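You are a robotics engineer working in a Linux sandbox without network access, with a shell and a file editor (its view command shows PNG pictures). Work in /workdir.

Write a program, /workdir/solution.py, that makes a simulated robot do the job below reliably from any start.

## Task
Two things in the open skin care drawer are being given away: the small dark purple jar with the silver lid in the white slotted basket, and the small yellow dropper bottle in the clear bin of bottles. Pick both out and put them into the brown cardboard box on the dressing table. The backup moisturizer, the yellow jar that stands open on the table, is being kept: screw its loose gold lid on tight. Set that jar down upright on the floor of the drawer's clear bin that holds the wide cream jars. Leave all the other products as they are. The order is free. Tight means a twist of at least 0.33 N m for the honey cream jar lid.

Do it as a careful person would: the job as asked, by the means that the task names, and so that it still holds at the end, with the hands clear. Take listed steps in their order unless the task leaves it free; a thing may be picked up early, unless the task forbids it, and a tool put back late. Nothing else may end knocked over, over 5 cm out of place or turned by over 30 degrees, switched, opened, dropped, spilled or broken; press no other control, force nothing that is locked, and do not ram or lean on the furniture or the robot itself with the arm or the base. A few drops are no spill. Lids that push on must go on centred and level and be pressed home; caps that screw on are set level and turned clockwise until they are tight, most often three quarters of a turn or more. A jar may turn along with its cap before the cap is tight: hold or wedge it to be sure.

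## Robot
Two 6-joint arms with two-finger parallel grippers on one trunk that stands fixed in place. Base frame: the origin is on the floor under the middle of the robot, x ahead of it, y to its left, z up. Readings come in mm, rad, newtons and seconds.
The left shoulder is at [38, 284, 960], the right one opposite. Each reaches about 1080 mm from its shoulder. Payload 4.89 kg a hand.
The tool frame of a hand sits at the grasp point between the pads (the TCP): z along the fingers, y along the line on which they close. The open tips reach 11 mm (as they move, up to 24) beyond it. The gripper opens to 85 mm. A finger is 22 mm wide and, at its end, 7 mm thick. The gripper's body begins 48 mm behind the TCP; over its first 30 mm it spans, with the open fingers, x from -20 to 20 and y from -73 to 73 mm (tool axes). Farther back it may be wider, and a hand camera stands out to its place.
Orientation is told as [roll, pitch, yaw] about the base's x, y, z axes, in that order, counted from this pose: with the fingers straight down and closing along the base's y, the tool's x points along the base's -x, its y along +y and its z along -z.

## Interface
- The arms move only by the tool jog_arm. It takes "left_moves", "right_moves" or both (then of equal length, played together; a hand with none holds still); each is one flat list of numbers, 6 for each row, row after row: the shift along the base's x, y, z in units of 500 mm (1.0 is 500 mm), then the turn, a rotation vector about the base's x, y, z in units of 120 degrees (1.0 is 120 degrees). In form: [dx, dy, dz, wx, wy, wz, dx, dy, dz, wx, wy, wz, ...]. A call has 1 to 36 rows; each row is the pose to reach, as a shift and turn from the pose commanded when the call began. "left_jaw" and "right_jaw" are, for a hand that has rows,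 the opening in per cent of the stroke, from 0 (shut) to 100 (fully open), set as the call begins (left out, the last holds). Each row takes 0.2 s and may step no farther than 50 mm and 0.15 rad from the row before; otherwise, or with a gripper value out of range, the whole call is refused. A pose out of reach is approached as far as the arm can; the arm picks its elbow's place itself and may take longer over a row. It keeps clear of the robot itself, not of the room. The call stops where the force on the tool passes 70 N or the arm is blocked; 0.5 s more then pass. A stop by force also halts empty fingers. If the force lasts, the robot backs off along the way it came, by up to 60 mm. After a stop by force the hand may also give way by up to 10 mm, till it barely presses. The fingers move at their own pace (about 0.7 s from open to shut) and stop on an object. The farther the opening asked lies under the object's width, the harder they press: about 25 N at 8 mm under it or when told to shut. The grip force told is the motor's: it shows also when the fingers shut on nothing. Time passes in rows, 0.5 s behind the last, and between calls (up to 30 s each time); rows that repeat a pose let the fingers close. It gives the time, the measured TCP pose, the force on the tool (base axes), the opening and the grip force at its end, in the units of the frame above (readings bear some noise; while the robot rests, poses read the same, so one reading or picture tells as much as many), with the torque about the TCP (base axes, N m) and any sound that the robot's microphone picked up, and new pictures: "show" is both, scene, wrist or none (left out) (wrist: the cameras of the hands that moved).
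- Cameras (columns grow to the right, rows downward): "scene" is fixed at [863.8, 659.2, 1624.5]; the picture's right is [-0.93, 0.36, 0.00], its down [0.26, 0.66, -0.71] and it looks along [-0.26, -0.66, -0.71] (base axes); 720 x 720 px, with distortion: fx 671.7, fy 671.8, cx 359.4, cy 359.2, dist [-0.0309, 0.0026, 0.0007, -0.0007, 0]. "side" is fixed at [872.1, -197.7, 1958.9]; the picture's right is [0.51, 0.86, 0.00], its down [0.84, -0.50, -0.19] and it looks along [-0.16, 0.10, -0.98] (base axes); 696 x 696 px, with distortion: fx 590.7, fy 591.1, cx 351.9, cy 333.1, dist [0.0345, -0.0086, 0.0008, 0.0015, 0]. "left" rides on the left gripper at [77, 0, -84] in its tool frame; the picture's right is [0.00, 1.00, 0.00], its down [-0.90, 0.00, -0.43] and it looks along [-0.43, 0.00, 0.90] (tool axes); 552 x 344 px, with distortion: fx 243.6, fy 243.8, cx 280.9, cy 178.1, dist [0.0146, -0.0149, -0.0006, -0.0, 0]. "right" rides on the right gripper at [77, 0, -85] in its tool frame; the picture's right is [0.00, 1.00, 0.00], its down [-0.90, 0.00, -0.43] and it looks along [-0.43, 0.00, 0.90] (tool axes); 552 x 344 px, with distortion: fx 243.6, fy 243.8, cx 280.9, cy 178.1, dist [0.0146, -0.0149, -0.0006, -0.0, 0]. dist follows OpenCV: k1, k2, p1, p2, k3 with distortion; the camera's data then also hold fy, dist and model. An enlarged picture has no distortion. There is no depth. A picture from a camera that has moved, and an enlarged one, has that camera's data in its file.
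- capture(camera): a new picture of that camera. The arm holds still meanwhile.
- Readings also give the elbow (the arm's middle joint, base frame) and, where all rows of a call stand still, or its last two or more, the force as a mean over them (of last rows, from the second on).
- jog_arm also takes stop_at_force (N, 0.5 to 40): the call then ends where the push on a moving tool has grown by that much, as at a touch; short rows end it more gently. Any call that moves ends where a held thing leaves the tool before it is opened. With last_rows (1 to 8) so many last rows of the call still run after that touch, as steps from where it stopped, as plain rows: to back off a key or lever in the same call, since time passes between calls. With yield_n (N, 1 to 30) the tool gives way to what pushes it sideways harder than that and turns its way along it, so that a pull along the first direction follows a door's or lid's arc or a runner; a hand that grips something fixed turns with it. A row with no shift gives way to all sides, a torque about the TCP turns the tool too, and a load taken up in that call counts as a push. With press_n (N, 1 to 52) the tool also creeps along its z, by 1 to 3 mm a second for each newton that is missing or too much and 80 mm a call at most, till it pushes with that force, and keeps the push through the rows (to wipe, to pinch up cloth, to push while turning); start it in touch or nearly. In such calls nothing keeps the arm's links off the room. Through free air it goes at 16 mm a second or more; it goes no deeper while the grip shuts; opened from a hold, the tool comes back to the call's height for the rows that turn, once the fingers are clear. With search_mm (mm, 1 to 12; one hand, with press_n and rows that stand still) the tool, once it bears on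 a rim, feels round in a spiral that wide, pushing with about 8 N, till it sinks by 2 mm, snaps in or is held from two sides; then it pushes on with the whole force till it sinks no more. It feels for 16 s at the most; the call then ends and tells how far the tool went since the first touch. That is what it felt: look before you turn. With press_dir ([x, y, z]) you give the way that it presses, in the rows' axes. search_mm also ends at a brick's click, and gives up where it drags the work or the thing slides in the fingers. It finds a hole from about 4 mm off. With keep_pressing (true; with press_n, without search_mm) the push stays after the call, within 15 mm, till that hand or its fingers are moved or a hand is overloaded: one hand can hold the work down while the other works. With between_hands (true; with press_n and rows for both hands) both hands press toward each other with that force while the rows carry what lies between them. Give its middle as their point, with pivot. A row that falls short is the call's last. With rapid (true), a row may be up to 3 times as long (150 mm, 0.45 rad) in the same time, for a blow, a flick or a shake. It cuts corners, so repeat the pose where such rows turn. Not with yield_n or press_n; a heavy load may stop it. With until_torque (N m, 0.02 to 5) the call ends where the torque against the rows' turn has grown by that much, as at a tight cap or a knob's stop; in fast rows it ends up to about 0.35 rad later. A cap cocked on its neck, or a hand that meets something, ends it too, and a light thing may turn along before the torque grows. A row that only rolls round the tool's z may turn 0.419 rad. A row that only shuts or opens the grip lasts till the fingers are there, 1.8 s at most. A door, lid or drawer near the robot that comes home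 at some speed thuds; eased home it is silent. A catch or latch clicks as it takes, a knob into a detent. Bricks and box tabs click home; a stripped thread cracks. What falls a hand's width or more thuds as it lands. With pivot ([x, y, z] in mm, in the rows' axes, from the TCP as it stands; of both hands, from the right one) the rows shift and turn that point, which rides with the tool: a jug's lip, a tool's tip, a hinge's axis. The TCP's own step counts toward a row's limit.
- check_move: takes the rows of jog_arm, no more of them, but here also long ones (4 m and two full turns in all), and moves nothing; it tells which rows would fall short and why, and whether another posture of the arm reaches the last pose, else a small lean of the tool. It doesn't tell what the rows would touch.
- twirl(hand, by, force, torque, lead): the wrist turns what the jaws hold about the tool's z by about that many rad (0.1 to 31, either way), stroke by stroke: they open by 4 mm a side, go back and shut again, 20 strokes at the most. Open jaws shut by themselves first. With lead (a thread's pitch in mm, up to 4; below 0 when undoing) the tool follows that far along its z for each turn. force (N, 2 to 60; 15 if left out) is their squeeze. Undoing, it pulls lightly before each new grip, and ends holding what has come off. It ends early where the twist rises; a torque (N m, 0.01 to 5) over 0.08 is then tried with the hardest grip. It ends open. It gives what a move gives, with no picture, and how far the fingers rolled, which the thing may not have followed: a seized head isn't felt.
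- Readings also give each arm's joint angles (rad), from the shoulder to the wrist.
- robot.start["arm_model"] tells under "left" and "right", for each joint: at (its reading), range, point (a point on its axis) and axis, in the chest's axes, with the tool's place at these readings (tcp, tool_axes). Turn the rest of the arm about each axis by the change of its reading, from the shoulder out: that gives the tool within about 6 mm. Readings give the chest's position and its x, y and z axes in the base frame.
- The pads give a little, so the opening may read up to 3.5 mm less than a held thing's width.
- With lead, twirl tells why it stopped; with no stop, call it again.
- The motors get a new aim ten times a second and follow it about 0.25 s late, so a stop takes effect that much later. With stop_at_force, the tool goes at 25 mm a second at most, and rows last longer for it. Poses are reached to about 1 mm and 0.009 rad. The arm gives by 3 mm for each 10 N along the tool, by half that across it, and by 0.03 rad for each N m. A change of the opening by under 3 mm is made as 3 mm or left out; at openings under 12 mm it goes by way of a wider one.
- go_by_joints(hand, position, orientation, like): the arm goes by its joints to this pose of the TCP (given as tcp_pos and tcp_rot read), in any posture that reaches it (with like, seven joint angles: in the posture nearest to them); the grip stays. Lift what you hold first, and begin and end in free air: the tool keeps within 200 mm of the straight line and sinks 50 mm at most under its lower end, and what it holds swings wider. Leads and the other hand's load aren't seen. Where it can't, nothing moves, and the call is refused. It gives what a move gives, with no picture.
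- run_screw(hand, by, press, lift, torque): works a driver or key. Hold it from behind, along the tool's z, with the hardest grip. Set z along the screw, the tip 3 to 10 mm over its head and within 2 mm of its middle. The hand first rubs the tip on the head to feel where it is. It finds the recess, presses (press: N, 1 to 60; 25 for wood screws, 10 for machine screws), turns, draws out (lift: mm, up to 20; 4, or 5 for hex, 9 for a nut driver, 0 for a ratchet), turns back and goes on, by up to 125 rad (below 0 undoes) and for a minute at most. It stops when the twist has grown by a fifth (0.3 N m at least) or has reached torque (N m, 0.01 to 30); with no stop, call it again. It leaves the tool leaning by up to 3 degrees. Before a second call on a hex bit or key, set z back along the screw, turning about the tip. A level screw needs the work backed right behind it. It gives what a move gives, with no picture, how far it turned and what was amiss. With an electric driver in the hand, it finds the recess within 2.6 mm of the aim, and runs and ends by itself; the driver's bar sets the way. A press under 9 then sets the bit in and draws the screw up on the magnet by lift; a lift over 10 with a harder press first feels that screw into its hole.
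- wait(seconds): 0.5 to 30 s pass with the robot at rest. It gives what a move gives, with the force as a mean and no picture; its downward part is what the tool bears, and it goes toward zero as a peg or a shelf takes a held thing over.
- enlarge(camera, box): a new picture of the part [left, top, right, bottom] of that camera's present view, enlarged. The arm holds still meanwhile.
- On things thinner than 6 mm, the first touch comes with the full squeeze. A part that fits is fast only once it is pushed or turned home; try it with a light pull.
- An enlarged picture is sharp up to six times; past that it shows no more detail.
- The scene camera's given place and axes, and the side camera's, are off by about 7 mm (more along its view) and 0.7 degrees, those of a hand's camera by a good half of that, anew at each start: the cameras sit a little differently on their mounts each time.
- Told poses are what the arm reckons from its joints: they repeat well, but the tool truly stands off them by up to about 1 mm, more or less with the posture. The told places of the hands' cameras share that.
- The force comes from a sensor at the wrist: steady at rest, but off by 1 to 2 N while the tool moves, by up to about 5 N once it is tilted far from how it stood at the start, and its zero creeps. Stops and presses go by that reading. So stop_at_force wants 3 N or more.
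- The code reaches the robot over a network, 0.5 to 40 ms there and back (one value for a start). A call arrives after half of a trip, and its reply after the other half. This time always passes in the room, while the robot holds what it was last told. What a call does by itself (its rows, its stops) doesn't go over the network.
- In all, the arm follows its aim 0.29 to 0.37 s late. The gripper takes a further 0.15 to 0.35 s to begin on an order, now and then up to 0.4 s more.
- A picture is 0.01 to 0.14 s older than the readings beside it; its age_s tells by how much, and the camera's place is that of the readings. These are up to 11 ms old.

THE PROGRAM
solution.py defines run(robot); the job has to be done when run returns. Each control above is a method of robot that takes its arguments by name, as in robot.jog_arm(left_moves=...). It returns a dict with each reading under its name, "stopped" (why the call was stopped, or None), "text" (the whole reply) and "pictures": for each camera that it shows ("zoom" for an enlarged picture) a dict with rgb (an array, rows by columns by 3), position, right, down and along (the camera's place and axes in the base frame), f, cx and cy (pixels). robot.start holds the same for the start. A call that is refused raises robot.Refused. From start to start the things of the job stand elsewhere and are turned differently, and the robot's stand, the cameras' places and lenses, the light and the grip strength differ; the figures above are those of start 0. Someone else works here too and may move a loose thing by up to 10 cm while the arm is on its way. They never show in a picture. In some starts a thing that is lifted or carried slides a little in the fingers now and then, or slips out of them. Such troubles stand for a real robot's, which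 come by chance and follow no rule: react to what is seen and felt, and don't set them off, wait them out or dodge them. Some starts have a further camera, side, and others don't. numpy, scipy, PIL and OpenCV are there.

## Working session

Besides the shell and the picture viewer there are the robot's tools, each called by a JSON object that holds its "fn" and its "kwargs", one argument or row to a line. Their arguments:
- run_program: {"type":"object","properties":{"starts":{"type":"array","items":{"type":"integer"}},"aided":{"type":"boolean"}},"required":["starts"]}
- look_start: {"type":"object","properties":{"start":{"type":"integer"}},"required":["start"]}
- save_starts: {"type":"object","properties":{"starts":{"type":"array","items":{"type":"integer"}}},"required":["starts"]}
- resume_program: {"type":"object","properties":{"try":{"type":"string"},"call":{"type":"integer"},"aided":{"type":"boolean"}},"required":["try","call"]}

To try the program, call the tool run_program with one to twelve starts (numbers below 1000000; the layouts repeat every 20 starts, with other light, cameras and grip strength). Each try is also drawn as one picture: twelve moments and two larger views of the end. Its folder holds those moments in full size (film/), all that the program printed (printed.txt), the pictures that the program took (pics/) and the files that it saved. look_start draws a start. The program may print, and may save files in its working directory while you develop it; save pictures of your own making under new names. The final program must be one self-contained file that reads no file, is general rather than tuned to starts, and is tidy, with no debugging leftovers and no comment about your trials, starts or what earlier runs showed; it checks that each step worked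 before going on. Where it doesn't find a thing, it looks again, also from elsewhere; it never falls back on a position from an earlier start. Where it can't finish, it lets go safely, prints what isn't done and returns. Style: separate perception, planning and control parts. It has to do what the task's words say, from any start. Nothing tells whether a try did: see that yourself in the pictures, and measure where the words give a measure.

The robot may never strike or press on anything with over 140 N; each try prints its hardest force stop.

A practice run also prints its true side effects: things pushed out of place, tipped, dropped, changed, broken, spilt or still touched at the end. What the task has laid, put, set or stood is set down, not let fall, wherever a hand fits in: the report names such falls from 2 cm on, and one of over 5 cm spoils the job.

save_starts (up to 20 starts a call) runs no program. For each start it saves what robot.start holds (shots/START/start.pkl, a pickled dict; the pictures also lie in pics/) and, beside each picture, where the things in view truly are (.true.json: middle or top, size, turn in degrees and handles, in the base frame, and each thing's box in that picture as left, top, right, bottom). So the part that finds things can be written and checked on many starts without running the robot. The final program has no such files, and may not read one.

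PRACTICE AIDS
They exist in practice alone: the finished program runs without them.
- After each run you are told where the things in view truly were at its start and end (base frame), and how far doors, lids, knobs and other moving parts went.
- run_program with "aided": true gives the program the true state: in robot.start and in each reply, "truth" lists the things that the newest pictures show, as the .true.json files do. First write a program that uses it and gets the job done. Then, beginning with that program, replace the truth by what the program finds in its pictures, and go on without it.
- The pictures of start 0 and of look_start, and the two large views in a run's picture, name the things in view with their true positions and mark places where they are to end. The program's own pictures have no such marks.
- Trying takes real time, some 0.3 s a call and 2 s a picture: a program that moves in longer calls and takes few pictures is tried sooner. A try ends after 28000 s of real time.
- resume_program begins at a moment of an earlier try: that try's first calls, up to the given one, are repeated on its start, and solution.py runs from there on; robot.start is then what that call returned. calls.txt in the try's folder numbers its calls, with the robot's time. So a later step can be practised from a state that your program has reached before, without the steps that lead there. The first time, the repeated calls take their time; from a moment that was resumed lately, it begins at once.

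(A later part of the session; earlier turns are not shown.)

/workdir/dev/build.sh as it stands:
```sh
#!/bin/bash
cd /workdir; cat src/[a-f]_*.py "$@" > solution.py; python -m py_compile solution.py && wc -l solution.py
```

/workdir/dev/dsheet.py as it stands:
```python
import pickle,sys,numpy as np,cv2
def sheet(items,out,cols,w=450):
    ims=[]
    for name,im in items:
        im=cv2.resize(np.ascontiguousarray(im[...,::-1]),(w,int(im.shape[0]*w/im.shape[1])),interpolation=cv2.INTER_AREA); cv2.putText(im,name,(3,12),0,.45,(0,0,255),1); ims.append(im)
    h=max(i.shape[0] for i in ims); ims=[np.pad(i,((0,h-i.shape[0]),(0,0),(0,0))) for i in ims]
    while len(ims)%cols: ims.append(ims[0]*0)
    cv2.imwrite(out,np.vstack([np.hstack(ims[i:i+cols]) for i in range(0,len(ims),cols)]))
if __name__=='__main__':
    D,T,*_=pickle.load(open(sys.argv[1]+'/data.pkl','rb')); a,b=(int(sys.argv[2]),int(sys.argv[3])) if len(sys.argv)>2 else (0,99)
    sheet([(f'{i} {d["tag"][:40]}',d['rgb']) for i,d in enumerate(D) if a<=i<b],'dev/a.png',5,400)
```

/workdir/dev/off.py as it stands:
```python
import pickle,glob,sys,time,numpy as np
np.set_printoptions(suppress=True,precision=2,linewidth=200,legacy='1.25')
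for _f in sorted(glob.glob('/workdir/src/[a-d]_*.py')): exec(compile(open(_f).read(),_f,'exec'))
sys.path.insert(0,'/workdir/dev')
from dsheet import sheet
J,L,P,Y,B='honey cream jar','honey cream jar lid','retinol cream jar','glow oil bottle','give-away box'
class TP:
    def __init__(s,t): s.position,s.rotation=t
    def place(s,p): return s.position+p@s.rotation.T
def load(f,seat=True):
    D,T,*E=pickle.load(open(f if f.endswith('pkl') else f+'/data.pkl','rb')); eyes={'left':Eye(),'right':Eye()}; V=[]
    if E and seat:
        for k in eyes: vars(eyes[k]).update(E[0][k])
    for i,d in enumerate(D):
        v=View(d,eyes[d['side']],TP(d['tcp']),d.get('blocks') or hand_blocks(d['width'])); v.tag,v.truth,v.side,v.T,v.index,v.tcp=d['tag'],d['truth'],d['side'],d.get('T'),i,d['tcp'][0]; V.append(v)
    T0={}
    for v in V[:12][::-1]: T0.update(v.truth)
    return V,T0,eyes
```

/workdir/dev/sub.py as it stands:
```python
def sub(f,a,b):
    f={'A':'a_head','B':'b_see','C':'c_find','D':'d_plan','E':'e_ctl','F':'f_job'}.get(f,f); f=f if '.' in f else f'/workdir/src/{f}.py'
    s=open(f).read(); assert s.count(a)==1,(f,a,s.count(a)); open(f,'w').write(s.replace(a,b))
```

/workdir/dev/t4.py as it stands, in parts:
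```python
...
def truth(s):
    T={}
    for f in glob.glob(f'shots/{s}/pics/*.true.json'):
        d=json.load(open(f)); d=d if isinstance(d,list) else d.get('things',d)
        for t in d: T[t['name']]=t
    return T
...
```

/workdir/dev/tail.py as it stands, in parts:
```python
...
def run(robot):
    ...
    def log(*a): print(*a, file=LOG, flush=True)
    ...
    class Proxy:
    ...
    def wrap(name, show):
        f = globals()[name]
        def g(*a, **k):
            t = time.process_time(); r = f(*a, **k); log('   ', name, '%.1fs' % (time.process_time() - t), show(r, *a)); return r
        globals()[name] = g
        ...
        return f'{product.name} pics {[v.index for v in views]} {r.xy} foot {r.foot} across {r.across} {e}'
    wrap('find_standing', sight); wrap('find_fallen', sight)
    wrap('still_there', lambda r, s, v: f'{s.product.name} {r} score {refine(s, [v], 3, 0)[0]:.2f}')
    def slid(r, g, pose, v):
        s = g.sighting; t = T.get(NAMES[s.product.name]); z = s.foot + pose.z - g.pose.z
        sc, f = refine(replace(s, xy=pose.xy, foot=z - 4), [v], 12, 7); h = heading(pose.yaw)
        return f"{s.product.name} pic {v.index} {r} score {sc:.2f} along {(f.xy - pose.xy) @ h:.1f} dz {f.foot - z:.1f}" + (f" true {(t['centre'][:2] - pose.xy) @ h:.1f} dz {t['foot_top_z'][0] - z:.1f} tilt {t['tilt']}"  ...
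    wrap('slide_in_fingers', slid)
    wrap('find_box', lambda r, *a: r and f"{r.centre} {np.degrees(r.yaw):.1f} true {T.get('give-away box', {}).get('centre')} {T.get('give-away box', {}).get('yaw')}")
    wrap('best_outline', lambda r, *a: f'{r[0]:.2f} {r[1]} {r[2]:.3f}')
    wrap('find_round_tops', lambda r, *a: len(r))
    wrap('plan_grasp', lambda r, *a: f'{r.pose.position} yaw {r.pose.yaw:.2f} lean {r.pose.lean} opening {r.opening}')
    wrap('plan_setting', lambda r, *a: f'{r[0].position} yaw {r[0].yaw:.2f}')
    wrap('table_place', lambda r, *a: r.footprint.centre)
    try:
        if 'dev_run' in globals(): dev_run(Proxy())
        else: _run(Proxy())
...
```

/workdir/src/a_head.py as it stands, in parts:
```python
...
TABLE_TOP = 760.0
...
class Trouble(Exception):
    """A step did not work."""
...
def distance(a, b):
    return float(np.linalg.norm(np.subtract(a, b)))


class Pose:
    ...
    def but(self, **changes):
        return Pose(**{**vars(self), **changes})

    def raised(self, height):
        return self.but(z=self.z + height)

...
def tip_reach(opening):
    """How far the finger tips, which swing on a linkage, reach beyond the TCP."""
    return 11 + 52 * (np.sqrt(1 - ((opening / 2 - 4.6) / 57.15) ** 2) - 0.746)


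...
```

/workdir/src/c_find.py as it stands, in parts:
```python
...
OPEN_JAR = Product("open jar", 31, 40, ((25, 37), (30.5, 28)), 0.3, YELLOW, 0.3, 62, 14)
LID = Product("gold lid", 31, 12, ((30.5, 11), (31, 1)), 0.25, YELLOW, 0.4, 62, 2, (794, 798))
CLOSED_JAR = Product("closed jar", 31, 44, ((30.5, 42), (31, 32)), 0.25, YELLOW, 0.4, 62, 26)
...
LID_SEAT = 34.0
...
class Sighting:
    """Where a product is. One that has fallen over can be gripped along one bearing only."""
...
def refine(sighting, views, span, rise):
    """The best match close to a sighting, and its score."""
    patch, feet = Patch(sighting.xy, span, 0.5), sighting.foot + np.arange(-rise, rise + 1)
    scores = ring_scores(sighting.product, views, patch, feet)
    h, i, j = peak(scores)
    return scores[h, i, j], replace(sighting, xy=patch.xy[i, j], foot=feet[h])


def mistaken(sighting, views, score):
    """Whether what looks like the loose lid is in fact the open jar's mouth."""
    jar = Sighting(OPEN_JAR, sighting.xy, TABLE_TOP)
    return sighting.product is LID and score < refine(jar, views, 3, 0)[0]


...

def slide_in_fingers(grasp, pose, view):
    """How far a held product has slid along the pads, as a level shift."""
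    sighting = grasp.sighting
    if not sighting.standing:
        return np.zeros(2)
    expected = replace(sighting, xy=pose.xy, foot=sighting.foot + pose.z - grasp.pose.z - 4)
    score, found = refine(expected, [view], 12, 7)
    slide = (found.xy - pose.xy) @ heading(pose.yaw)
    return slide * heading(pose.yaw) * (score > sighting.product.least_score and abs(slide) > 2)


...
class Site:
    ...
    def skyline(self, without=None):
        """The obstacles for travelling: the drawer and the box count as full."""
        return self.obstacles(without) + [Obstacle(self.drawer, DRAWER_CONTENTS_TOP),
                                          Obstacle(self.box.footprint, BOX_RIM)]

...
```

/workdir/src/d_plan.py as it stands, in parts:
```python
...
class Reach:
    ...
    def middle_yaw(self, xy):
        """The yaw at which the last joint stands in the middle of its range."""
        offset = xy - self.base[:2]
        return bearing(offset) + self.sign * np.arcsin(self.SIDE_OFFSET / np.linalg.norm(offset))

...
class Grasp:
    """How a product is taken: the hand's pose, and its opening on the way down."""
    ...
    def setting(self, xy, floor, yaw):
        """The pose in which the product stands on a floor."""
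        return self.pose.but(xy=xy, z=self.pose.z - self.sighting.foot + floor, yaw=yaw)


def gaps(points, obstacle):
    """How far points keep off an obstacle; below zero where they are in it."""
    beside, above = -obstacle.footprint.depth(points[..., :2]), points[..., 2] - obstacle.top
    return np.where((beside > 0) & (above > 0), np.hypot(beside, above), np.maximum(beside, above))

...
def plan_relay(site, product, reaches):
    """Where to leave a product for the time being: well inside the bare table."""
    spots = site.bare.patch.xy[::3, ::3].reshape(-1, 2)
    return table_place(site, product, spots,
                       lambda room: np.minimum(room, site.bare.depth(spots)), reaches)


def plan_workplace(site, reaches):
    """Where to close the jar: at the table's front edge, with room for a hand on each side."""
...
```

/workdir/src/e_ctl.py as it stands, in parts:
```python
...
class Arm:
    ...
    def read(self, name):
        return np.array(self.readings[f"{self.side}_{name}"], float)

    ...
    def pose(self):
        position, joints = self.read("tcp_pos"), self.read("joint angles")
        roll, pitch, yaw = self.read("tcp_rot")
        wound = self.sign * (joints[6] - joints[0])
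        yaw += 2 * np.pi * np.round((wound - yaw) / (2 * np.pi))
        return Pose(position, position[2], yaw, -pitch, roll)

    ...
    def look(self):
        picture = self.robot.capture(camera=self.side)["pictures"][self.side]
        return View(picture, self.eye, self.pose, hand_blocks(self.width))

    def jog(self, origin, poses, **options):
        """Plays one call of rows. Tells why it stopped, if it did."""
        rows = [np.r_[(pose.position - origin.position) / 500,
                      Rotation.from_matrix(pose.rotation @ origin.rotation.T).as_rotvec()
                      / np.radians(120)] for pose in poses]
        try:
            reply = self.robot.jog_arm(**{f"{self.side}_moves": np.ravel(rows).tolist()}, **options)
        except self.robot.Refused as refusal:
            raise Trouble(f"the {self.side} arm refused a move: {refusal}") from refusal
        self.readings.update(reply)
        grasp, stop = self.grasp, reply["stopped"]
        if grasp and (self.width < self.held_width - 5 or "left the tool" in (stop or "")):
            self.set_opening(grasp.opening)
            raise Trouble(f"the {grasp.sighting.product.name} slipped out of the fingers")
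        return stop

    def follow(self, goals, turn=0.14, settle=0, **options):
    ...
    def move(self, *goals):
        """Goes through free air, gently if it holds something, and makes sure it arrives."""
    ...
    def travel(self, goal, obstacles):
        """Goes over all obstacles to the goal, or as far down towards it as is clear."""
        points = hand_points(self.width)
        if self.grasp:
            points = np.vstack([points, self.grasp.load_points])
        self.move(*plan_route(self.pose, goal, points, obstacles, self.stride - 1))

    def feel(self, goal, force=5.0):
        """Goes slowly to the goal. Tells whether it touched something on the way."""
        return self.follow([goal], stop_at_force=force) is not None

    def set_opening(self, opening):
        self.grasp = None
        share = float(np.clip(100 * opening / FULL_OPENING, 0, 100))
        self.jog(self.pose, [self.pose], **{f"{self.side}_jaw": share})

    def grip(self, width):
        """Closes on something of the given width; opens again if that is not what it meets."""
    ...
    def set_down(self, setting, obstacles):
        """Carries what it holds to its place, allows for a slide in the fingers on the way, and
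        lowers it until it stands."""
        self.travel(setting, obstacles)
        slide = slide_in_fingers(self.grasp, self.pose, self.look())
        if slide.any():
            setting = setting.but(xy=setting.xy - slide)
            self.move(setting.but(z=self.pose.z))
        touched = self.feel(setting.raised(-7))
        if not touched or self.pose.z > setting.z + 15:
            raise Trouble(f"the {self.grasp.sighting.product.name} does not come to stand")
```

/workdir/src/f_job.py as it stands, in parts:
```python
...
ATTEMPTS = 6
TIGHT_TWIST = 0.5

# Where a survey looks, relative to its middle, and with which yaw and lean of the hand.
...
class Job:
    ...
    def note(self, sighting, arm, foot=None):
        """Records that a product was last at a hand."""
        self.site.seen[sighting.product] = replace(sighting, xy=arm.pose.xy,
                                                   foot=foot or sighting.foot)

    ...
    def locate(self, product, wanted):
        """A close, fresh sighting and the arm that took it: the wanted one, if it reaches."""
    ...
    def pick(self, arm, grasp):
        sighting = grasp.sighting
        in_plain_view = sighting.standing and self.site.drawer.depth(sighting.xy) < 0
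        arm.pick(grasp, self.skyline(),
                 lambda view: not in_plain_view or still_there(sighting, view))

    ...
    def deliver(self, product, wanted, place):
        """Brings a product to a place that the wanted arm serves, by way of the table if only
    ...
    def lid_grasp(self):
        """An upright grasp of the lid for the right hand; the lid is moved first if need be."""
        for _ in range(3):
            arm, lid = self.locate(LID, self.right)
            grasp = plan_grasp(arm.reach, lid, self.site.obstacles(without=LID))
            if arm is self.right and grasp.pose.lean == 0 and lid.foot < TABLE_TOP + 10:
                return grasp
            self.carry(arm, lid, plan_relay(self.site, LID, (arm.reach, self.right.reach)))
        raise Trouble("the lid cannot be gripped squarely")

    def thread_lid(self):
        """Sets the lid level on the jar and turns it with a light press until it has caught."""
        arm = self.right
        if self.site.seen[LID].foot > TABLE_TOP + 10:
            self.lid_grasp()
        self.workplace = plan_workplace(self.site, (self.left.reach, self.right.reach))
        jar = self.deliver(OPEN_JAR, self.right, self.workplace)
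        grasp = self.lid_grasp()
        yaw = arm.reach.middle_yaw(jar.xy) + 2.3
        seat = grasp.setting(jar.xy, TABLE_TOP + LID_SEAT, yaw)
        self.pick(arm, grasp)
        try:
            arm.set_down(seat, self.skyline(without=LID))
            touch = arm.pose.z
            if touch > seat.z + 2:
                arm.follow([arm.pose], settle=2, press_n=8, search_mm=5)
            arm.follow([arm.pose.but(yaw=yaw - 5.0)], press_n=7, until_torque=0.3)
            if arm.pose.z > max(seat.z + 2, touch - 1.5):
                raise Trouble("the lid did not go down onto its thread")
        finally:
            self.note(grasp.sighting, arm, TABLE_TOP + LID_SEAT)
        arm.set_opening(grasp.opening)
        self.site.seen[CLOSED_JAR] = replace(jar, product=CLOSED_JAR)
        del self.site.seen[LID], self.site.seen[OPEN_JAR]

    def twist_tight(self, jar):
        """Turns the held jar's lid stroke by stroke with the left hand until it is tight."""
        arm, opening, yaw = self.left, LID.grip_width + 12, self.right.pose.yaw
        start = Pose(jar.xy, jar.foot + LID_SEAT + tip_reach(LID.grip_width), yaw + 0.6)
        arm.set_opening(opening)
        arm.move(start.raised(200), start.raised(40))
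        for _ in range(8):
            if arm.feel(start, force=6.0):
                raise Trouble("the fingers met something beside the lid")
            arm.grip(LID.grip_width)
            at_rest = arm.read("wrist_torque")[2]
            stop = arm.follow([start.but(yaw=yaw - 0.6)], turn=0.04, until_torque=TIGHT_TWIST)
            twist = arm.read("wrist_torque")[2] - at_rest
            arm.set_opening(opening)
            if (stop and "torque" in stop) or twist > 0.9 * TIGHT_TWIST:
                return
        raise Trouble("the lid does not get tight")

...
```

View /workdir/dev/a.png

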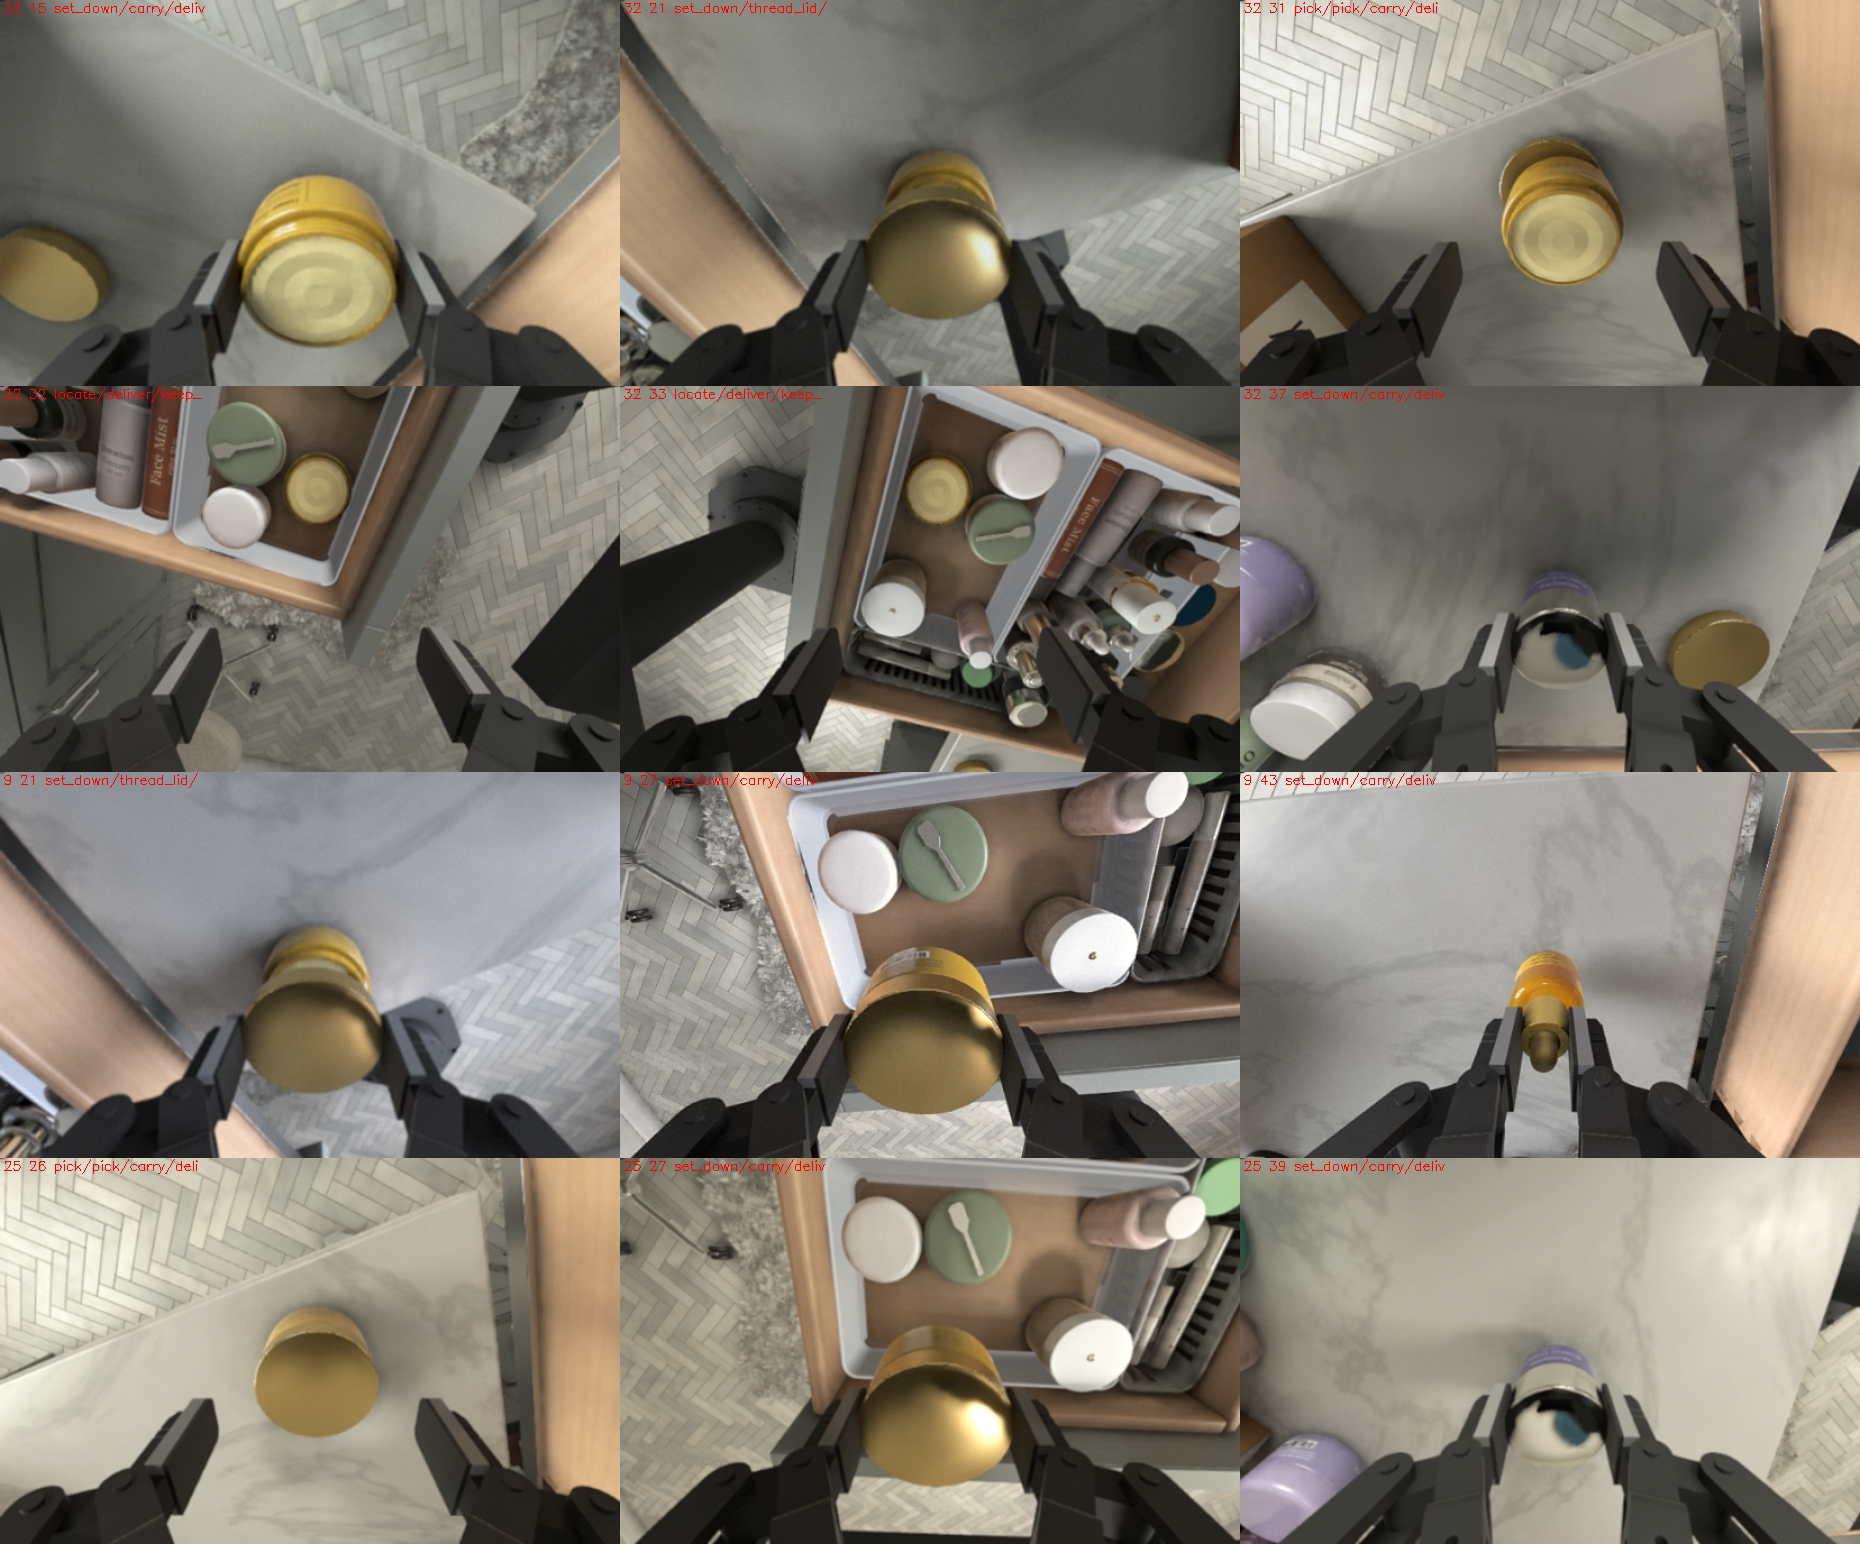

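```bash
cd /workdir && cat > dev/t20.py <<'EOF'
exec(open('/workdir/dev/off.py').read())
it=[]
V,T,e=load('runs/022_start32')
for i in range(16,31):
    v=V[i]; print(i,v.tag[:30],[(k[-3:],t['centre'],t.get('tilt'),t.get('yaw')) for k,t in v.truth.items() if k in (J,L)])
for i in (21,22,23,24,26,27): it.append((' %d '%i+V[i].tag[:20],V[i].rgb))
sheet(it,'dev/a.png',3,620)
EOF
python dev/t20.py; grep -h -E "press_n" runs/02[02]_start*/log.txt | cut -c1-250
```

```text
16 locate/deliver/thread_lid [('jar', [675.0, 44.0, 780.0], 0, 0.0), ('lid', [780.0, -80.0, 766.0], 0, -90.0)]
17 locate/deliver/thread_lid [('jar', [675.0, 44.0, 780.0], 0, 0.0)]
18 locate/lid_grasp/thread_lid [('jar', [675.0, 44.0, 780.0], 0, 0.0), ('lid', [780.0, -80.0, 766.0], 0, -90.0)]
19 locate/lid_grasp/thread_lid [('jar', [675.0, 44.0, 780.0], 0, 0.0), ('lid', [780.0, -80.0, 766.0], 0, -90.0)]
20 pick/pick/thread_lid/persist [('jar', [675.0, 44.0, 780.0], 0, 0.0), ('lid', [780.0, -80.0, 766.0], 0, -90.0)]
21 set_down/thread_lid/persist/ke [('jar', [675.0, 44.0, 780.0], 0, 0.0), ('lid', [676.0, 45.0, 823.0], 1, 167.0)]
22 locate/deliver/tighten_lid [('jar', [717.0, 8.0, 780.0], 0, -116.0), ('lid', [661.0, 55.0, 766.0], 0, -46.0)]
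23 locate/deliver/tighten_lid [('jar', [717.0, 8.0, 780.0], 0, -116.0), ('lid', [661.0, 55.0, 766.0], 0, -46.0)]
24 locate/deliver/tighten_lid [('jar', [717.0, 8.0, 780.0], 0, -116.0), ('lid', [661.0, 55.0, 766.0], 0, -46.0)]
25 locate/deliver/tighten_lid [('jar', [717.0, 8.0, 780.0], 0, -116.0), ('lid', [661.0, 55.0, 766.0], 0, -46.0)]
26 pick/pick/carry/deliver [('jar', [717.0, 8.0, 780.0], 0, -116.0), ('lid', [661.0, 55.0, 766.0], 0, -46.0)]
27 locate/deliver/tighten_lid [('jar', [676.0, 45.0, 792.0], 0, -114.0), ('lid', [658.0, 58.0, 766.0], 0, -45.0)]
28 locate/deliver/tighten_lid [('jar', [676.0, 45.0, 792.0], 0, -114.0), ('lid', [658.0, 58.0, 766.0], 0, -45.0)]
29 locate/deliver/keep_moisturize [('jar', [680.0, 46.0, 792.0], 0, -119.0), ('lid', [670.0, 44.0, 766.0], 0, -47.0)]
30 locate/deliver/keep_moisturize [('jar', [680.0, 46.0, 792.0], 0, -119.0), ('lid', [670.0, 44.0, 766.0], 0, -47.0)]
54 138.1 right 3 {'press_n': 8, 'search_mm': 5} [771.1 -45.7 814. ] [ 2.62  0.   -0.  ] miss 6.7 w 61.2 g 24.3 F [1.  0.6 0.9] T [-0.06  0.06  0.01] the right tool went since the first touch: [-2.6, -3.1, -5.5] stopped in row 3 (right hand): it sank 
55 146.0 right 36 {'press_n': 7, 'until_torque': 0.3} [772.  -45.4 811.6] [-2.38  0.01 -0.  ] miss 2.6 w 61.2 g 24.9 F [-1.6 -0.7  5.7] T [0.   0.12 0.07]
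54 134.5 right 3 {'press_n': 8, 'search_mm': 5} [725.   45.  814.7] [ 2.74 -0.    0.  ] miss 5.9 w 61.7 g 40.5 F [0.4 1.1 0.9] T [-0.07  0.06 -0.02] the right tool went since the first touch: [-1.6, -0.3, -5.4] stopped in row 3 (right hand): it sank 
55 142.4 right 36 {'press_n': 7, 'until_torque': 0.3} [724.9  45.4 812.4] [-2.25 -0.    0.  ] miss 2.3 w 61.7 g 40.2 F [-1.6 -1.2  7.6] T [0.   0.03 0.05]
54 140.6 right 3 {'press_n': 8, 'search_mm': 5} [672.1 -46.6 814.1] [ 2.65  0.01 -0.01] miss 7.5 w 61.2 g 23.2 F [0.7 0.5 0.9] T [-0.01  0.1  -0.01] the right tool went since the first touch: [-5.1, -2.1, -5.5] stopped in row 3 (right hand): it sank 
55 148.5 right 36 {'press_n': 7, 'until_torque': 0.3} [672.5 -46.7 811.7] [-2.34  0.01 -0.  ] miss 2.4 w 61.2 g 23.3 F [-1.3 -0.1  6.7] T [0.02 0.03 0.05]
64 155.3 right 3 {'press_n': 8, 'search_mm': 5} [725.3  44.8 813. ] [ 2.75 -0.01 -0.01] miss 7.6 w 61.5 g 19.0 F [ 0.8 -0.3  0.9] T [-0.03  0.04  0.  ] the right tool went since the first touch: [-1.7, -2.5, -5.9] stopped in row 3 (right hand): it sa
65 163.2 right 36 {'press_n': 7, 'until_torque': 0.3} [725.1  45.  810.7] [-2.26 -0.   -0.01] miss 2.3 w 61.5 g 19.6 F [-1.7 -1.4  6.7] T [0.05 0.02 0.07]
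54 137.5 right 36 {'press_n': 7, 'until_torque': 0.3} [676.3  44.8 812.4] [-2.22  0.   -0.  ] miss 2.7 w 61.6 g 30.6 F [ 0.7 -2.7  7.7] T [-0.01  0.1   0.06]
64 153.4 right 3 {'press_n': 8, 'search_mm': 5} [771.6   3.3 814.7] [ 2.67  0.   -0.  ] miss 6.0 w 61.2 g 34.0 F [ 0.5 -0.4  0.4] T [ 0.11  0.04 -0.03] the right tool went since the first touch: [-3.0, 0.3, -5.3] stopped in row 3 (right hand): it san
65 161.2 right 36 {'press_n': 7, 'until_torque': 0.3} [772.2   3.3 812.5] [-2.33  0.   -0.  ] miss 2.3 w 61.2 g 33.8 F [-0.7  0.   6.2] T [-0.11  0.16  0.04]
54 146.7 right 3 {'press_n': 8, 'search_mm': 5} [730.3   0.4 812.1] [ 2.69 -0.   -0.01] miss 8.8 w 61.6 g 19.6 F [0.7 3.7 9.8] T [ 0.03  0.09 -0.01] the right tool went since the first touch: [4.9, -2.0, -1.7]
55 154.6 right 36 {'press_n': 7, 'until_torque': 0.3} [730.2  -2.1 810.1] [-2.3  0.  -0. ] miss 3.2 w 61.6 g 19.8 F [-0.9 -2.2  6.4] T [0.06 0.02 0.08]
54 133.9 right 3 {'press_n': 8, 'search_mm': 5} [774.1  -4.7 813.6] [ 2.66  0.   -0.02] miss 6.7 w 61.4 g 24.1 F [-0.6 -0.2  0.5] T [ 0.03 -0.08  0.01] the right tool went since the first touch: [0.7, -2.9, -5.9] stopped in row 3 (right hand): it san
55 141.8 right 36 {'press_n': 7, 'until_torque': 0.3} [775.3  -4.6 811.3] [-2.33  0.   -0.01] miss 2.6 w 61.1 g 24.6 F [ 0.9 -2.2  5.4] T [0.   0.07 0.09]
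57 134.9 right 3 {'press_n': 8, 'search_mm': 5} [721.8  42.9 813. ] [ 2.74 -0.   -0.  ] miss 6.5 w 61.5 g 21.3 F [0.3 0.1 0.4] T [-0.02 -0.05  0.01] the right tool went since the first touch: [-1.3, -1.4, -6.0] stopped in row 3 (right hand): it sank 
58 142.8 right 36 {'press_n': 7, 'until_torque': 0.3} [722.3  42.9 810.3] [-2.25 -0.   -0.  ] miss 2.7 w 61.5 g 21.7 F [-1.3 -1.   5.9] T [-0.06  0.05  0.09]
57 138.6 right 36 {'press_n': 7, 'until_torque': 0.3} [675.   42.8 812.4] [-2.23  0.   -0.  ] miss 2.5 w 62.0 g 31.7 F [-1.6 -1.3  7.2] T [0.05 0.03 0.07]
77 189.8 right 3 {'press_n': 8, 'search_mm': 5} [670.  -42.4 818.3] [ 2.66 -0.   -0.  ] miss 7.2 w 61.2 g 28.0 F [-1.1 -0.1  0.3] T [ 0.05 -0.15  0.01] the right tool went since the first touch: [-3.7, 0.5, -5.7] stopped in row 3 (right hand): it san
78 197.6 right 36 {'press_n': 7, 'until_torque': 0.3} [670.  -42.5 816.1] [-2.33  0.   -0.01] miss 2.2 w 61.2 g 28.3 F [-1.8 -0.5  6.3] T [-0.01  0.01  0.08]
58 149.1 right 3 {'press_n': 8, 'search_mm': 5} [677.   48.4 816.3] [2.77 0.01 0.  ] miss 9.8 w 61.2 g 29.3 F [-3.  -3.9 10.2] T [-0.07  0.12 -0.01] the right tool went since the first touch: [-6.2, 5.1, -4.7]
59 156.9 right 36 {'press_n': 7, 'until_torque': 0.3} [678.5  50.3 817.3] [-2.23  0.    0.  ] miss 2.6 w 61.2 g 30.0 F [1.4 2.  6.1] T [ 0.   -0.14  0.1 ]
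66 166.4 right 3 {'press_n': 8, 'search_mm': 5} [718.3   4.1 815.7] [ 2.69 -0.    0.  ] miss 6.7 w 61.6 g 19.9 F [-1.1 -4.5  9.1] T [ 0.02 -0.01  0.01] the right tool went since the first touch: [-5.3, 1.7, -3.2]
67 174.3 right 36 {'press_n': 7, 'until_torque': 0.3} [718.8   5.5 813.4] [-2.31 -0.    0.  ] miss 2.7 w 61.6 g 19.8 F [-0.1 -0.5  6.7] T [ 0.03 -0.15  0.08]
57 147.5 right 3 {'press_n': 8, 'search_mm': 5} [778.   -8.4 813.1] [ 2.66 -0.   -0.01] miss 9.5 w 61.4 g 24.7 F [0.7 3.8 7.6] T [-0.04  0.05 -0.01] the right tool went since the first touch: [5.0, -2.9, -1.3]
58 155.3 right 36 {'press_n': 7, 'until_torque': 0.3} [777.8 -10.7 810.7] [-2.33  0.   -0.01] miss 3.3 w 61.4 g 24.8 F [-1.3 -1.9  6.8] T [-0.03 -0.05  0.08]
```

```bash
cd /workdir && cat > dev/exp.py <<'EOF'

def dev_run(robot):
    job = Job(robot); arm = job.right; p = arm.pose
    def tell(tag):
        r = robot.wait(seconds=1.0); arm.readings.update(r); f = arm.read('wrist_force')
        t = robot.capture(camera='right').get('truth', [])
        print(tag, arm.pose.position, f, arm.width, [(x['name'][-3:], x['centre'], x.get('tilt')) for x in t if x['name'].startswith('honey')])
    tell('start')
    for dz in (2, 6, 12, 30):
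        arm.follow([p.raised(dz)], settle=2); tell(dz)
    arm.look()
EOF
dev/build.sh dev/tail.py dev/exp.py; grep -n until_torque runs/022_start9/log.txt | head -1 | cut -c1-100
```

```text
1498 solution.py
82:58 155.3 right 36 {'press_n': 7, 'until_torque': 0.3} [777.8 -10.7 810.7] [-2.33  0.   -0.01] mis
```

{"fn": "resume_program", "kwargs": {
  "try": "022_start32",
  "call": 59,
  "aided": true
}}

```text
start 32: the program ran to its end; ended at 170 s after 15 calls; force stops 0; side effects: spare/cap is still touched; picture: runs/023_start32/film.png
truly, at the start (base frame, mm): retinol cream jar middle [657.0, 229.0, 779.0], turned 0.0 degrees; give-away box middle [740.0, -225.0, 805.0], turned 176.0 degrees; glow oil bottle middle [717.0, 388.0, 757.0], turned -90.0 degrees; honey cream jar middle [685.0, 23.0, 780.0], turned -2.0 degrees; cream bin top [518.0, 385.0, 734.0], turned -90.0 degrees; rose lotion bottle cap middle [569.0, 296.0, 807.0], turned -90.0 degrees; renewing serum bottle dropper middle [622.0, 298.0, 786.0], turned -90.0 degrees; vitamin serum bottle cap middle [621.0, 333.0, 802.0], turned -90.0 degrees; essence bottle cap middle [665.0, 301.0, 809.0], turned -90.0 degrees; neck cream jar lid middle [477.0, 310.0, 790.0], turned -90.0 degrees; day lotion bottle cap middle [681.0, 392.0, 813.0], turned -90.0 degrees; peptide serum bottle dropper middle [668.0, 345.0, 783.0], turned -90.0 degrees; retinol cream jar lid middle [657.0, 229.0, 794.0], turned 0.0 degrees; lip scrub jar lid middle [592.0, 247.0, 775.0], turned 111.0 degrees; rose lotion bottle middle [569.0, 296.0, 768.0], turned -90.0 degrees; cream spatula middle [550.0, 406.0, 780.0], turned -62.0 degrees
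truly, at the end (base frame, mm): retinol cream jar middle [657.0, 229.0, 779.0], turned 0.0 degrees; give-away box middle [740.0, -225.0, 805.0], turned 176.0 degrees; glow oil bottle middle [717.0, 388.0, 757.0], turned -90.0 degrees; honey cream jar middle [716.0, 7.0, 780.0], turned -116.0 degrees; cream bin top [518.0, 385.0, 734.0], turned -90.0 degrees; honey cream jar lid middle [678.0, 50.0, 833.0], turned -119.0 degrees; retinol cream jar lid middle [657.0, 229.0, 794.0], turned 0.0 degrees; eye cream jar lid middle [749.0, 221.0, 756.0], turned -90.0 degrees; lip mask jar lid middle [712.0, 239.0, 764.0], turned -90.0 degrees; eye balm jar lid middle [658.0, 241.0, 753.0], turned -90.0 degrees; eye cream jar middle [749.0, 221.0, 745.0], turned -90.0 degrees; lip balm tin lid middle [614.0, 231.0, 746.0], turned -90.0 degrees; eye balm jar middle [658.0, 241.0, 744.0], turned -90.0 degrees; lip balm tin middle [614.0, 231.0, 740.0], turned -90.0 degrees; long lip serum pen cap middle [555.0, 214.0, 753.0], turned -93.0 degrees; lip scrub jar lid middle [592.0, 247.0, 775.0], turned 111.0 degrees
start [678.5  50.4 817.5] [1.3 2.2 6.1] 61.2 [('jar', [717.0, 8.0, 780.0], 0), ('lid', [678.0, 50.0, 804.0], 18)]
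2 [677.9  49.2 817.7] [0.8 1.4 2.9] 61.2 [('jar', [716.0, 7.0, 780.0], 0), ('lid', [677.0, 49.0, 804.0], 18)]
6 [678.7  49.7 821.7] [ 0.  -0.4 -0.1] 61.2 [('jar', [716.0, 7.0, 780.0], 0), ('lid', [678.0, 49.0, 808.0], 18)]
12 [678.8  50.8 829.5] [-0.1 -0.8 -0.2] 61.2 [('jar', [716.0, 7.0, 780.0], 0), ('lid', [678.0, 50.0, 815.0], 21)]
30 [678.1  50.2 847.9] [-0.4 -0.5 -0.3] 61.2 [('jar', [716.0, 7.0, 780.0], 0), ('lid', [678.0, 50.0, 833.0], 21)]
```

{"fn": "resume_program", "kwargs": {
  "try": "022_start9",
  "call": 58,
  "aided": true
}}

```text
start 9: the program ran to its end; ended at 168 s after 15 calls; force stops 0; side effects: spare/cap is still touched; picture: runs/024_start9/film.png
truly, at the start (base frame, mm): retinol cream jar middle [757.0, 179.0, 779.0], turned 0.0 degrees; give-away box middle [836.0, -410.0, 805.0], turned -39.0 degrees; glow oil bottle middle [817.0, 338.0, 757.0], turned -90.0 degrees; honey cream jar middle [851.0, 56.0, 780.0], turned 147.0 degrees; cream bin top [618.0, 335.0, 734.0], turned -90.0 degrees; rose lotion bottle cap middle [669.0, 246.0, 807.0], turned -90.0 degrees; neck cream jar lid middle [577.0, 260.0, 790.0], turned -90.0 degrees; vitamin serum bottle cap middle [721.0, 283.0, 802.0], turned -90.0 degrees; renewing serum bottle dropper middle [722.0, 247.0, 786.0], turned -90.0 degrees; essence bottle cap middle [765.0, 251.0, 809.0], turned -90.0 degrees; cream spatula middle [650.0, 356.0, 780.0], turned -62.0 degrees; day lotion bottle cap middle [781.0, 342.0, 813.0], turned -90.0 degrees; peptide serum bottle dropper middle [768.0, 295.0, 783.0], turned -90.0 degrees; plumping cream jar lid middle [650.0, 356.0, 771.0], turned -90.0 degrees; neck cream jar middle [577.0, 260.0, 764.0],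 turned -90.0 degrees; rose lotion bottle middle [669.0, 246.0, 768.0], turned -90.0 degrees
truly, at the end (base frame, mm): retinol cream jar middle [757.0, 179.0, 779.0], turned 0.0 degrees; give-away box middle [836.0, -410.0, 805.0], turned -39.0 degrees; glow oil bottle middle [817.0, 338.0, 757.0], turned -90.0 degrees; honey cream jar middle [779.0, -11.0, 810.0], turned 138.0 degrees; cream bin top [618.0, 335.0, 734.0], turned -90.0 degrees; honey cream jar lid middle [779.0, -11.0, 828.0], turned 126.0 degrees; retinol cream jar lid middle [757.0, 179.0, 794.0], turned 0.0 degrees; eye cream jar lid middle [849.0, 171.0, 756.0], turned -90.0 degrees; lip mask jar lid middle [812.0, 189.0, 764.0], turned -90.0 degrees; eye balm jar lid middle [758.0, 191.0, 753.0], turned -90.0 degrees; lip balm tin lid middle [714.0, 181.0, 746.0], turned -90.0 degrees; eye balm jar middle [758.0, 191.0, 744.0], turned -90.0 degrees; lip balm tin middle [714.0, 181.0, 740.0], turned -90.0 degrees; long lip serum pen cap middle [655.0, 164.0, 753.0], turned -93.0 degrees; lip scrub jar middle [696.0, 194.0, 763.0], turned 111.0 degrees; lip scrub jar lid middle [692.0, 197.0, 775.0], turned 111.0 degrees
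start [778.1 -10.6 810.7] [-0.5 -1.8  6.8] 61.4 [('jar', [778.0, -10.0, 780.0], 0), ('lid', [778.0, -10.0, 798.0], 0)]
2 [778.  -10.6 810.7] [ 0.2 -1.2  3.1] 61.4 [('jar', [778.0, -10.0, 780.0], 0), ('lid', [778.0, -10.0, 798.0], 0)]
6 [777.6 -10.5 815.2] [-0.2 -0.1 -1.8] 61.4 [('jar', [778.0, -10.0, 784.0], 0), ('lid', [778.0, -10.0, 802.0], 0)]
12 [777.8 -10.5 823.3] [-0.7 -0.1 -2.2] 61.4 [('jar', [778.0, -10.0, 792.0], 0), ('lid', [778.0, -10.0, 810.0], 0)]
30 [778.6 -11.1 841. ] [-0.8 -0.2 -2.3] 61.4 [('jar', [779.0, -11.0, 810.0], 0), ('lid', [779.0, -11.0, 828.0], 0)]
```

```bash
cd /workdir && python - <<'EOF'
import re
exec(open('dev/sub.py').read())
s=open('src/c_find.py').read()
a=s.index('def slide_in_fingers'); b=s.index('# =====',a)
open('src/c_find.py','w').write(s[:a]+s[b:])
sub('C','''    """Whether what looks like the loose lid is in fact the open jar's mouth."""
    jar = Sighting(OPEN_JAR, sighting.xy, TABLE_TOP)
    return sighting.product is LID and score < refine(jar, views, 3, 0)[0]
''','''    """Whether what looks like the lid, loose or on its jar, is in fact the open jar's mouth."""
    jar = Sighting(OPEN_JAR, sighting.xy, TABLE_TOP if sighting.product is LID else sighting.foot)
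    return sighting.product in (LID, CLOSED_JAR) and score < refine(jar, views, 3, 0)[0]
''')
sub('D','''        return self.pose.but(xy=xy, z=self.pose.z - self.sighting.foot + floor, yaw=yaw)
''','''        return self.pose.but(xy=xy, z=self.pose.z - self.sighting.foot + floor, yaw=yaw)

    def at(self, xy, floor):
        """The same grasp of the product, were it to stand elsewhere."""
        return Grasp(replace(self.sighting, xy=xy, foot=floor),
                     self.setting(xy, floor, self.pose.yaw), self.opening)
''')
sub('E','''        """Carries what it holds to its place, allows for a slide in the fingers on the way, and
        lowers it until it stands."""
        self.travel(setting, obstacles)
        slide = slide_in_fingers(self.grasp, self.pose, self.look())
        if slide.any():
            setting = setting.but(xy=setting.xy - slide)
            self.move(setting.but(z=self.pose.z))
''','''        """Carries what it holds to its place, and lowers it until it stands."""
        self.travel(setting, obstacles)
''')
sub('E','''    def jog(self, origin''','''    def weigh(self):
        """The weight on the wrist in newtons, counted from the sensor's own zero."""
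        self.readings.update(self.robot.wait(seconds=1.0))
        return -self.read("wrist_force")[2]

    def jog(self, origin''')
s=open('src/f_job.py').read()
a=s.index('    def thread_lid'); b=s.index('    def twist_tight')
s=s[:a]+'''    def catch_thread(self, seat, unloaded):
        """Sets the held lid level on the jar and gives it a first turn under a light press.
        The jar then has to come along with a light pull."""
        arm = self.right
        arm.set_down(seat, self.skyline(without=LID))
        if arm.pose.z > seat.z + 2:
            arm.follow([arm.pose], settle=2, press_n=8, search_mm=5)
        arm.follow([arm.pose.but(yaw=seat.yaw - 0.8)], press_n=7)
        standing = arm.pose
        arm.move(standing.raised(12))
        if arm.weigh() - unloaded < JAR_PULL:
            raise Trouble("the lid has not caught its thread")
        arm.feel(standing.raised(-7))

    def thread_lid(self):
        """Screws the lid on as far as one hand can."""
        arm, seen, reaches = self.right, self.site.seen, (self.left.reach, self.right.reach)
        if seen[LID].foot > TABLE_TOP:
            self.locate(LID, arm)
        if seen[LID].foot == TABLE_TOP:
            self.workplace = plan_workplace(self.site, reaches)
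            self.deliver(OPEN_JAR, arm, self.workplace)
        grasp, jar, unloaded = self.lid_grasp(), seen[OPEN_JAR], arm.weigh()
        seat = grasp.setting(jar.xy, jar.foot + LID_SEAT, arm.reach.middle_yaw(jar.xy) + 2.3)
        self.pick(arm, grasp)
        if grasp.sighting.foot > TABLE_TOP:
            arm.grasp = grasp.at(plan_relay(self.site, LID, reaches).footprint.centre, TABLE_TOP)
        try:
            self.catch_thread(seat, unloaded)
            arm.follow([arm.pose.but(yaw=seat.yaw - 5.0)], press_n=7, until_torque=0.3)
        finally:
            self.note(grasp.sighting, arm, jar.foot + LID_SEAT)
        arm.set_opening(grasp.opening)
        seen[CLOSED_JAR] = replace(jar, product=CLOSED_JAR, xy=arm.pose.xy)
        del seen[LID], seen[OPEN_JAR]

'''+s[b:]
s=s.replace('if arm is self.right and grasp.pose.lean == 0 and lid.foot < TABLE_TOP + 10:','if arm is self.right and grasp.pose.lean == 0:')
s=s.replace('TIGHT_TWIST = 0.5\n','TIGHT_TWIST = 0.5     # N m\nJAR_PULL = 1.5        # N; more than the lid weighs, and less than the jar with it\n')
open('src/f_job.py','w').write(s)
s=open('dev/tail.py').read()
a=s.index('    def slid('); b=s.index("    wrap('find_box'")
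s=s[:a]+'''    weigh = Arm.weigh
    def weigh2(self): w = weigh(self); log(Proxy.n, '  WEIGH', w); return w
    Arm.weigh = weigh2
'''+s[b:]
open('dev/tail.py','w').write(s)
EOF
cat > dev/t21.py <<'EOF'
exec(open('/workdir/dev/off.py').read())
for f in sorted(glob.glob(sys.argv[1])):
    V,T,e=load(f); out=[]
    for a,b in zip(V,V[1:]):
        if a.tag.startswith('locate') and a.tag==b.tag and a.side==b.side and ('tighten' in a.tag or 'keep_' in a.tag and 'thread' not in a.tag) and J in b.truth and (a.index-12)%1==0:
            t=b.truth[J]; xy=np.array(t['centre'][:2]); z=t['foot_top_z'][0]
            if distance((a.tcp+b.tcp)[:2]/2,xy)>25: continue
            out.append('%d:%.2f/%.2f'%(z,refine(Sighting(CLOSED_JAR,xy,z),[a,b],10,4)[0],refine(Sighting(OPEN_JAR,xy,z),[a,b],3,0)[0]))
    print(f[5:],*out)
EOF
python dev/t21.py 'runs/02[02]*'
cat > dev/exp.py <<'EOF'

def dev_run(robot):
    job = Job(robot); arm = job.left; p = arm.pose
    t = [x for x in arm.robot.capture(camera='left')['truth'] if x['name'] == 'honey cream jar'][0]; print(t)
    arm.set_opening(72)
    g = p.but(xy=t['centre'][:2], z=733 + 18 + tip_reach(62))
    arm.move(g.raised(90)); print(arm.feel(g, 6)); arm.grip(62); arm.move(g.raised(60)); print(arm.feel(g.raised(-7))); arm.set_opening(72); arm.move(g.raised(200))
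EOF
dev/build.sh dev/tail.py dev/exp.py
```

```text
020_start0 760:0.68/0.30 760:0.62/0.26 733:0.65/0.18
020_start21 760:0.63/0.25 760:0.68/0.26 733:0.69/0.20
020_start22 760:0.69/0.25 760:0.66/0.20 733:0.62/0.18
020_start24 760:0.68/0.23 760:0.68/0.24 760:0.65/0.23 733:0.69/0.19
020_start25 760:0.65/0.24 760:0.72/0.29 733:0.67/0.22
020_start33 760:0.64/0.25 760:0.55/0.30 733:0.61/0.21
020_start34 760:0.70/0.28 760:0.68/0.26 760:0.67/0.24 733:0.63/0.19
020_start9 760:0.69/0.31 760:0.66/0.25 760:0.59/0.22 733:0.66/0.17
022_start24 760:0.66/0.23 760:0.68/0.23 733:0.58/0.19
022_start25 760:0.57/0.24 760:0.73/0.30 733:0.70/0.23
022_start3 760:0.71/0.30 760:0.65/0.26 760:0.66/0.24 733:0.66/0.20
022_start32 760:0.52/0.65 772:0.52/0.66 772:0.61/0.67 733:0.48/0.53
022_start34 760:0.71/0.34 760:0.68/0.26 733:0.63/0.19
022_start9 760:0.70/0.30 760:0.69/0.25 733:0.63/0.17
1498 solution.py
```

{"fn": "resume_program", "kwargs": {
  "try": "022_start32",
  "call": 104,
  "aided": true
}}

```text
start 32: the program ran to its end; ended at 299 s after 10 calls; force stops 0; side effects: none; picture: runs/025_start32/film.png
truly, at the start (base frame, mm): retinol cream jar middle [657.0, 229.0, 779.0], turned 0.0 degrees; give-away box middle [740.0, -225.0, 805.0], turned 176.0 degrees; glow oil bottle middle [717.0, 388.0, 757.0], turned -90.0 degrees; honey cream jar middle [685.0, 23.0, 780.0], turned -2.0 degrees; cream bin top [518.0, 385.0, 734.0], turned -90.0 degrees; rose lotion bottle cap middle [569.0, 296.0, 807.0], turned -90.0 degrees; renewing serum bottle dropper middle [622.0, 298.0, 786.0], turned -90.0 degrees; vitamin serum bottle cap middle [621.0, 333.0, 802.0], turned -90.0 degrees; essence bottle cap middle [665.0, 301.0, 809.0], turned -90.0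 degrees; neck cream jar lid middle [477.0, 310.0, 790.0], turned -90.0 degrees; day lotion bottle cap middle [681.0, 392.0, 813.0], turned -90.0 degrees; peptide serum bottle dropper middle [668.0, 345.0, 783.0], turned -90.0 degrees; retinol cream jar lid middle [657.0, 229.0, 794.0], turned 0.0 degrees; lip scrub jar lid middle [592.0, 247.0, 775.0], turned 111.0 degrees; rose lotion bottle middle [569.0, 296.0, 768.0], turned -90.0 degrees; cream spatula middle [550.0, 406.0, 780.0], turned -62.0 degrees
truly, at the end (base frame, mm): retinol cream jar middle [657.0, 229.0, 779.0], turned 0.0 degrees; give-away box middle [740.0, -225.0, 805.0], turned 176.0 degrees; glow oil bottle middle [717.0, 388.0, 757.0], turned -90.0 degrees; honey cream jar middle [701.0, 18.0, 780.0], turned -120.0 degrees; cream bin top [518.0, 385.0, 734.0], turned -90.0 degrees; honey cream jar lid middle [647.0, 49.0, 766.0], turned -67.0 degrees; retinol cream jar lid middle [657.0, 229.0, 794.0], turned 0.0 degrees; day cream jar lid middle [935.0, 75.0, 798.0], turned -40.0 degrees; eye cream jar lid middle [749.0, 221.0, 756.0], turned -90.0 degrees; lip mask jar lid middle [712.0, 239.0, 764.0], turned -90.0 degrees; eye cream jar middle [749.0, 221.0, 745.0], turned -90.0 degrees; day cream jar middle [935.0, 75.0, 781.0], turned -40.0 degrees; sleep cream jar lid middle [960.0, -5.0, 797.0], turned -132.0 degrees; eye balm jar lid middle [658.0, 241.0, 753.0], turned -90.0 degrees; lip scrub jar lid middle [592.0, 247.0, 775.0], turned 111.0 degrees; lip balm tin lid middle [614.0, 231.0, 746.0], turned -90.0 degrees
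truly, parts that move: skin care drawer slides from 0 (shut) to 445 (open) mm: 445 at the start, 445 to 445 on the way, 445 at the end
{'name': 'honey cream jar', 'centre': [700.0, 18.0, 780.0], 'size': [62.0, 61.0, 40.0], 'yaw': -120.0, 'tilt': 0, 'foot_top_z': [760.0, 799.0]}
True
True
```

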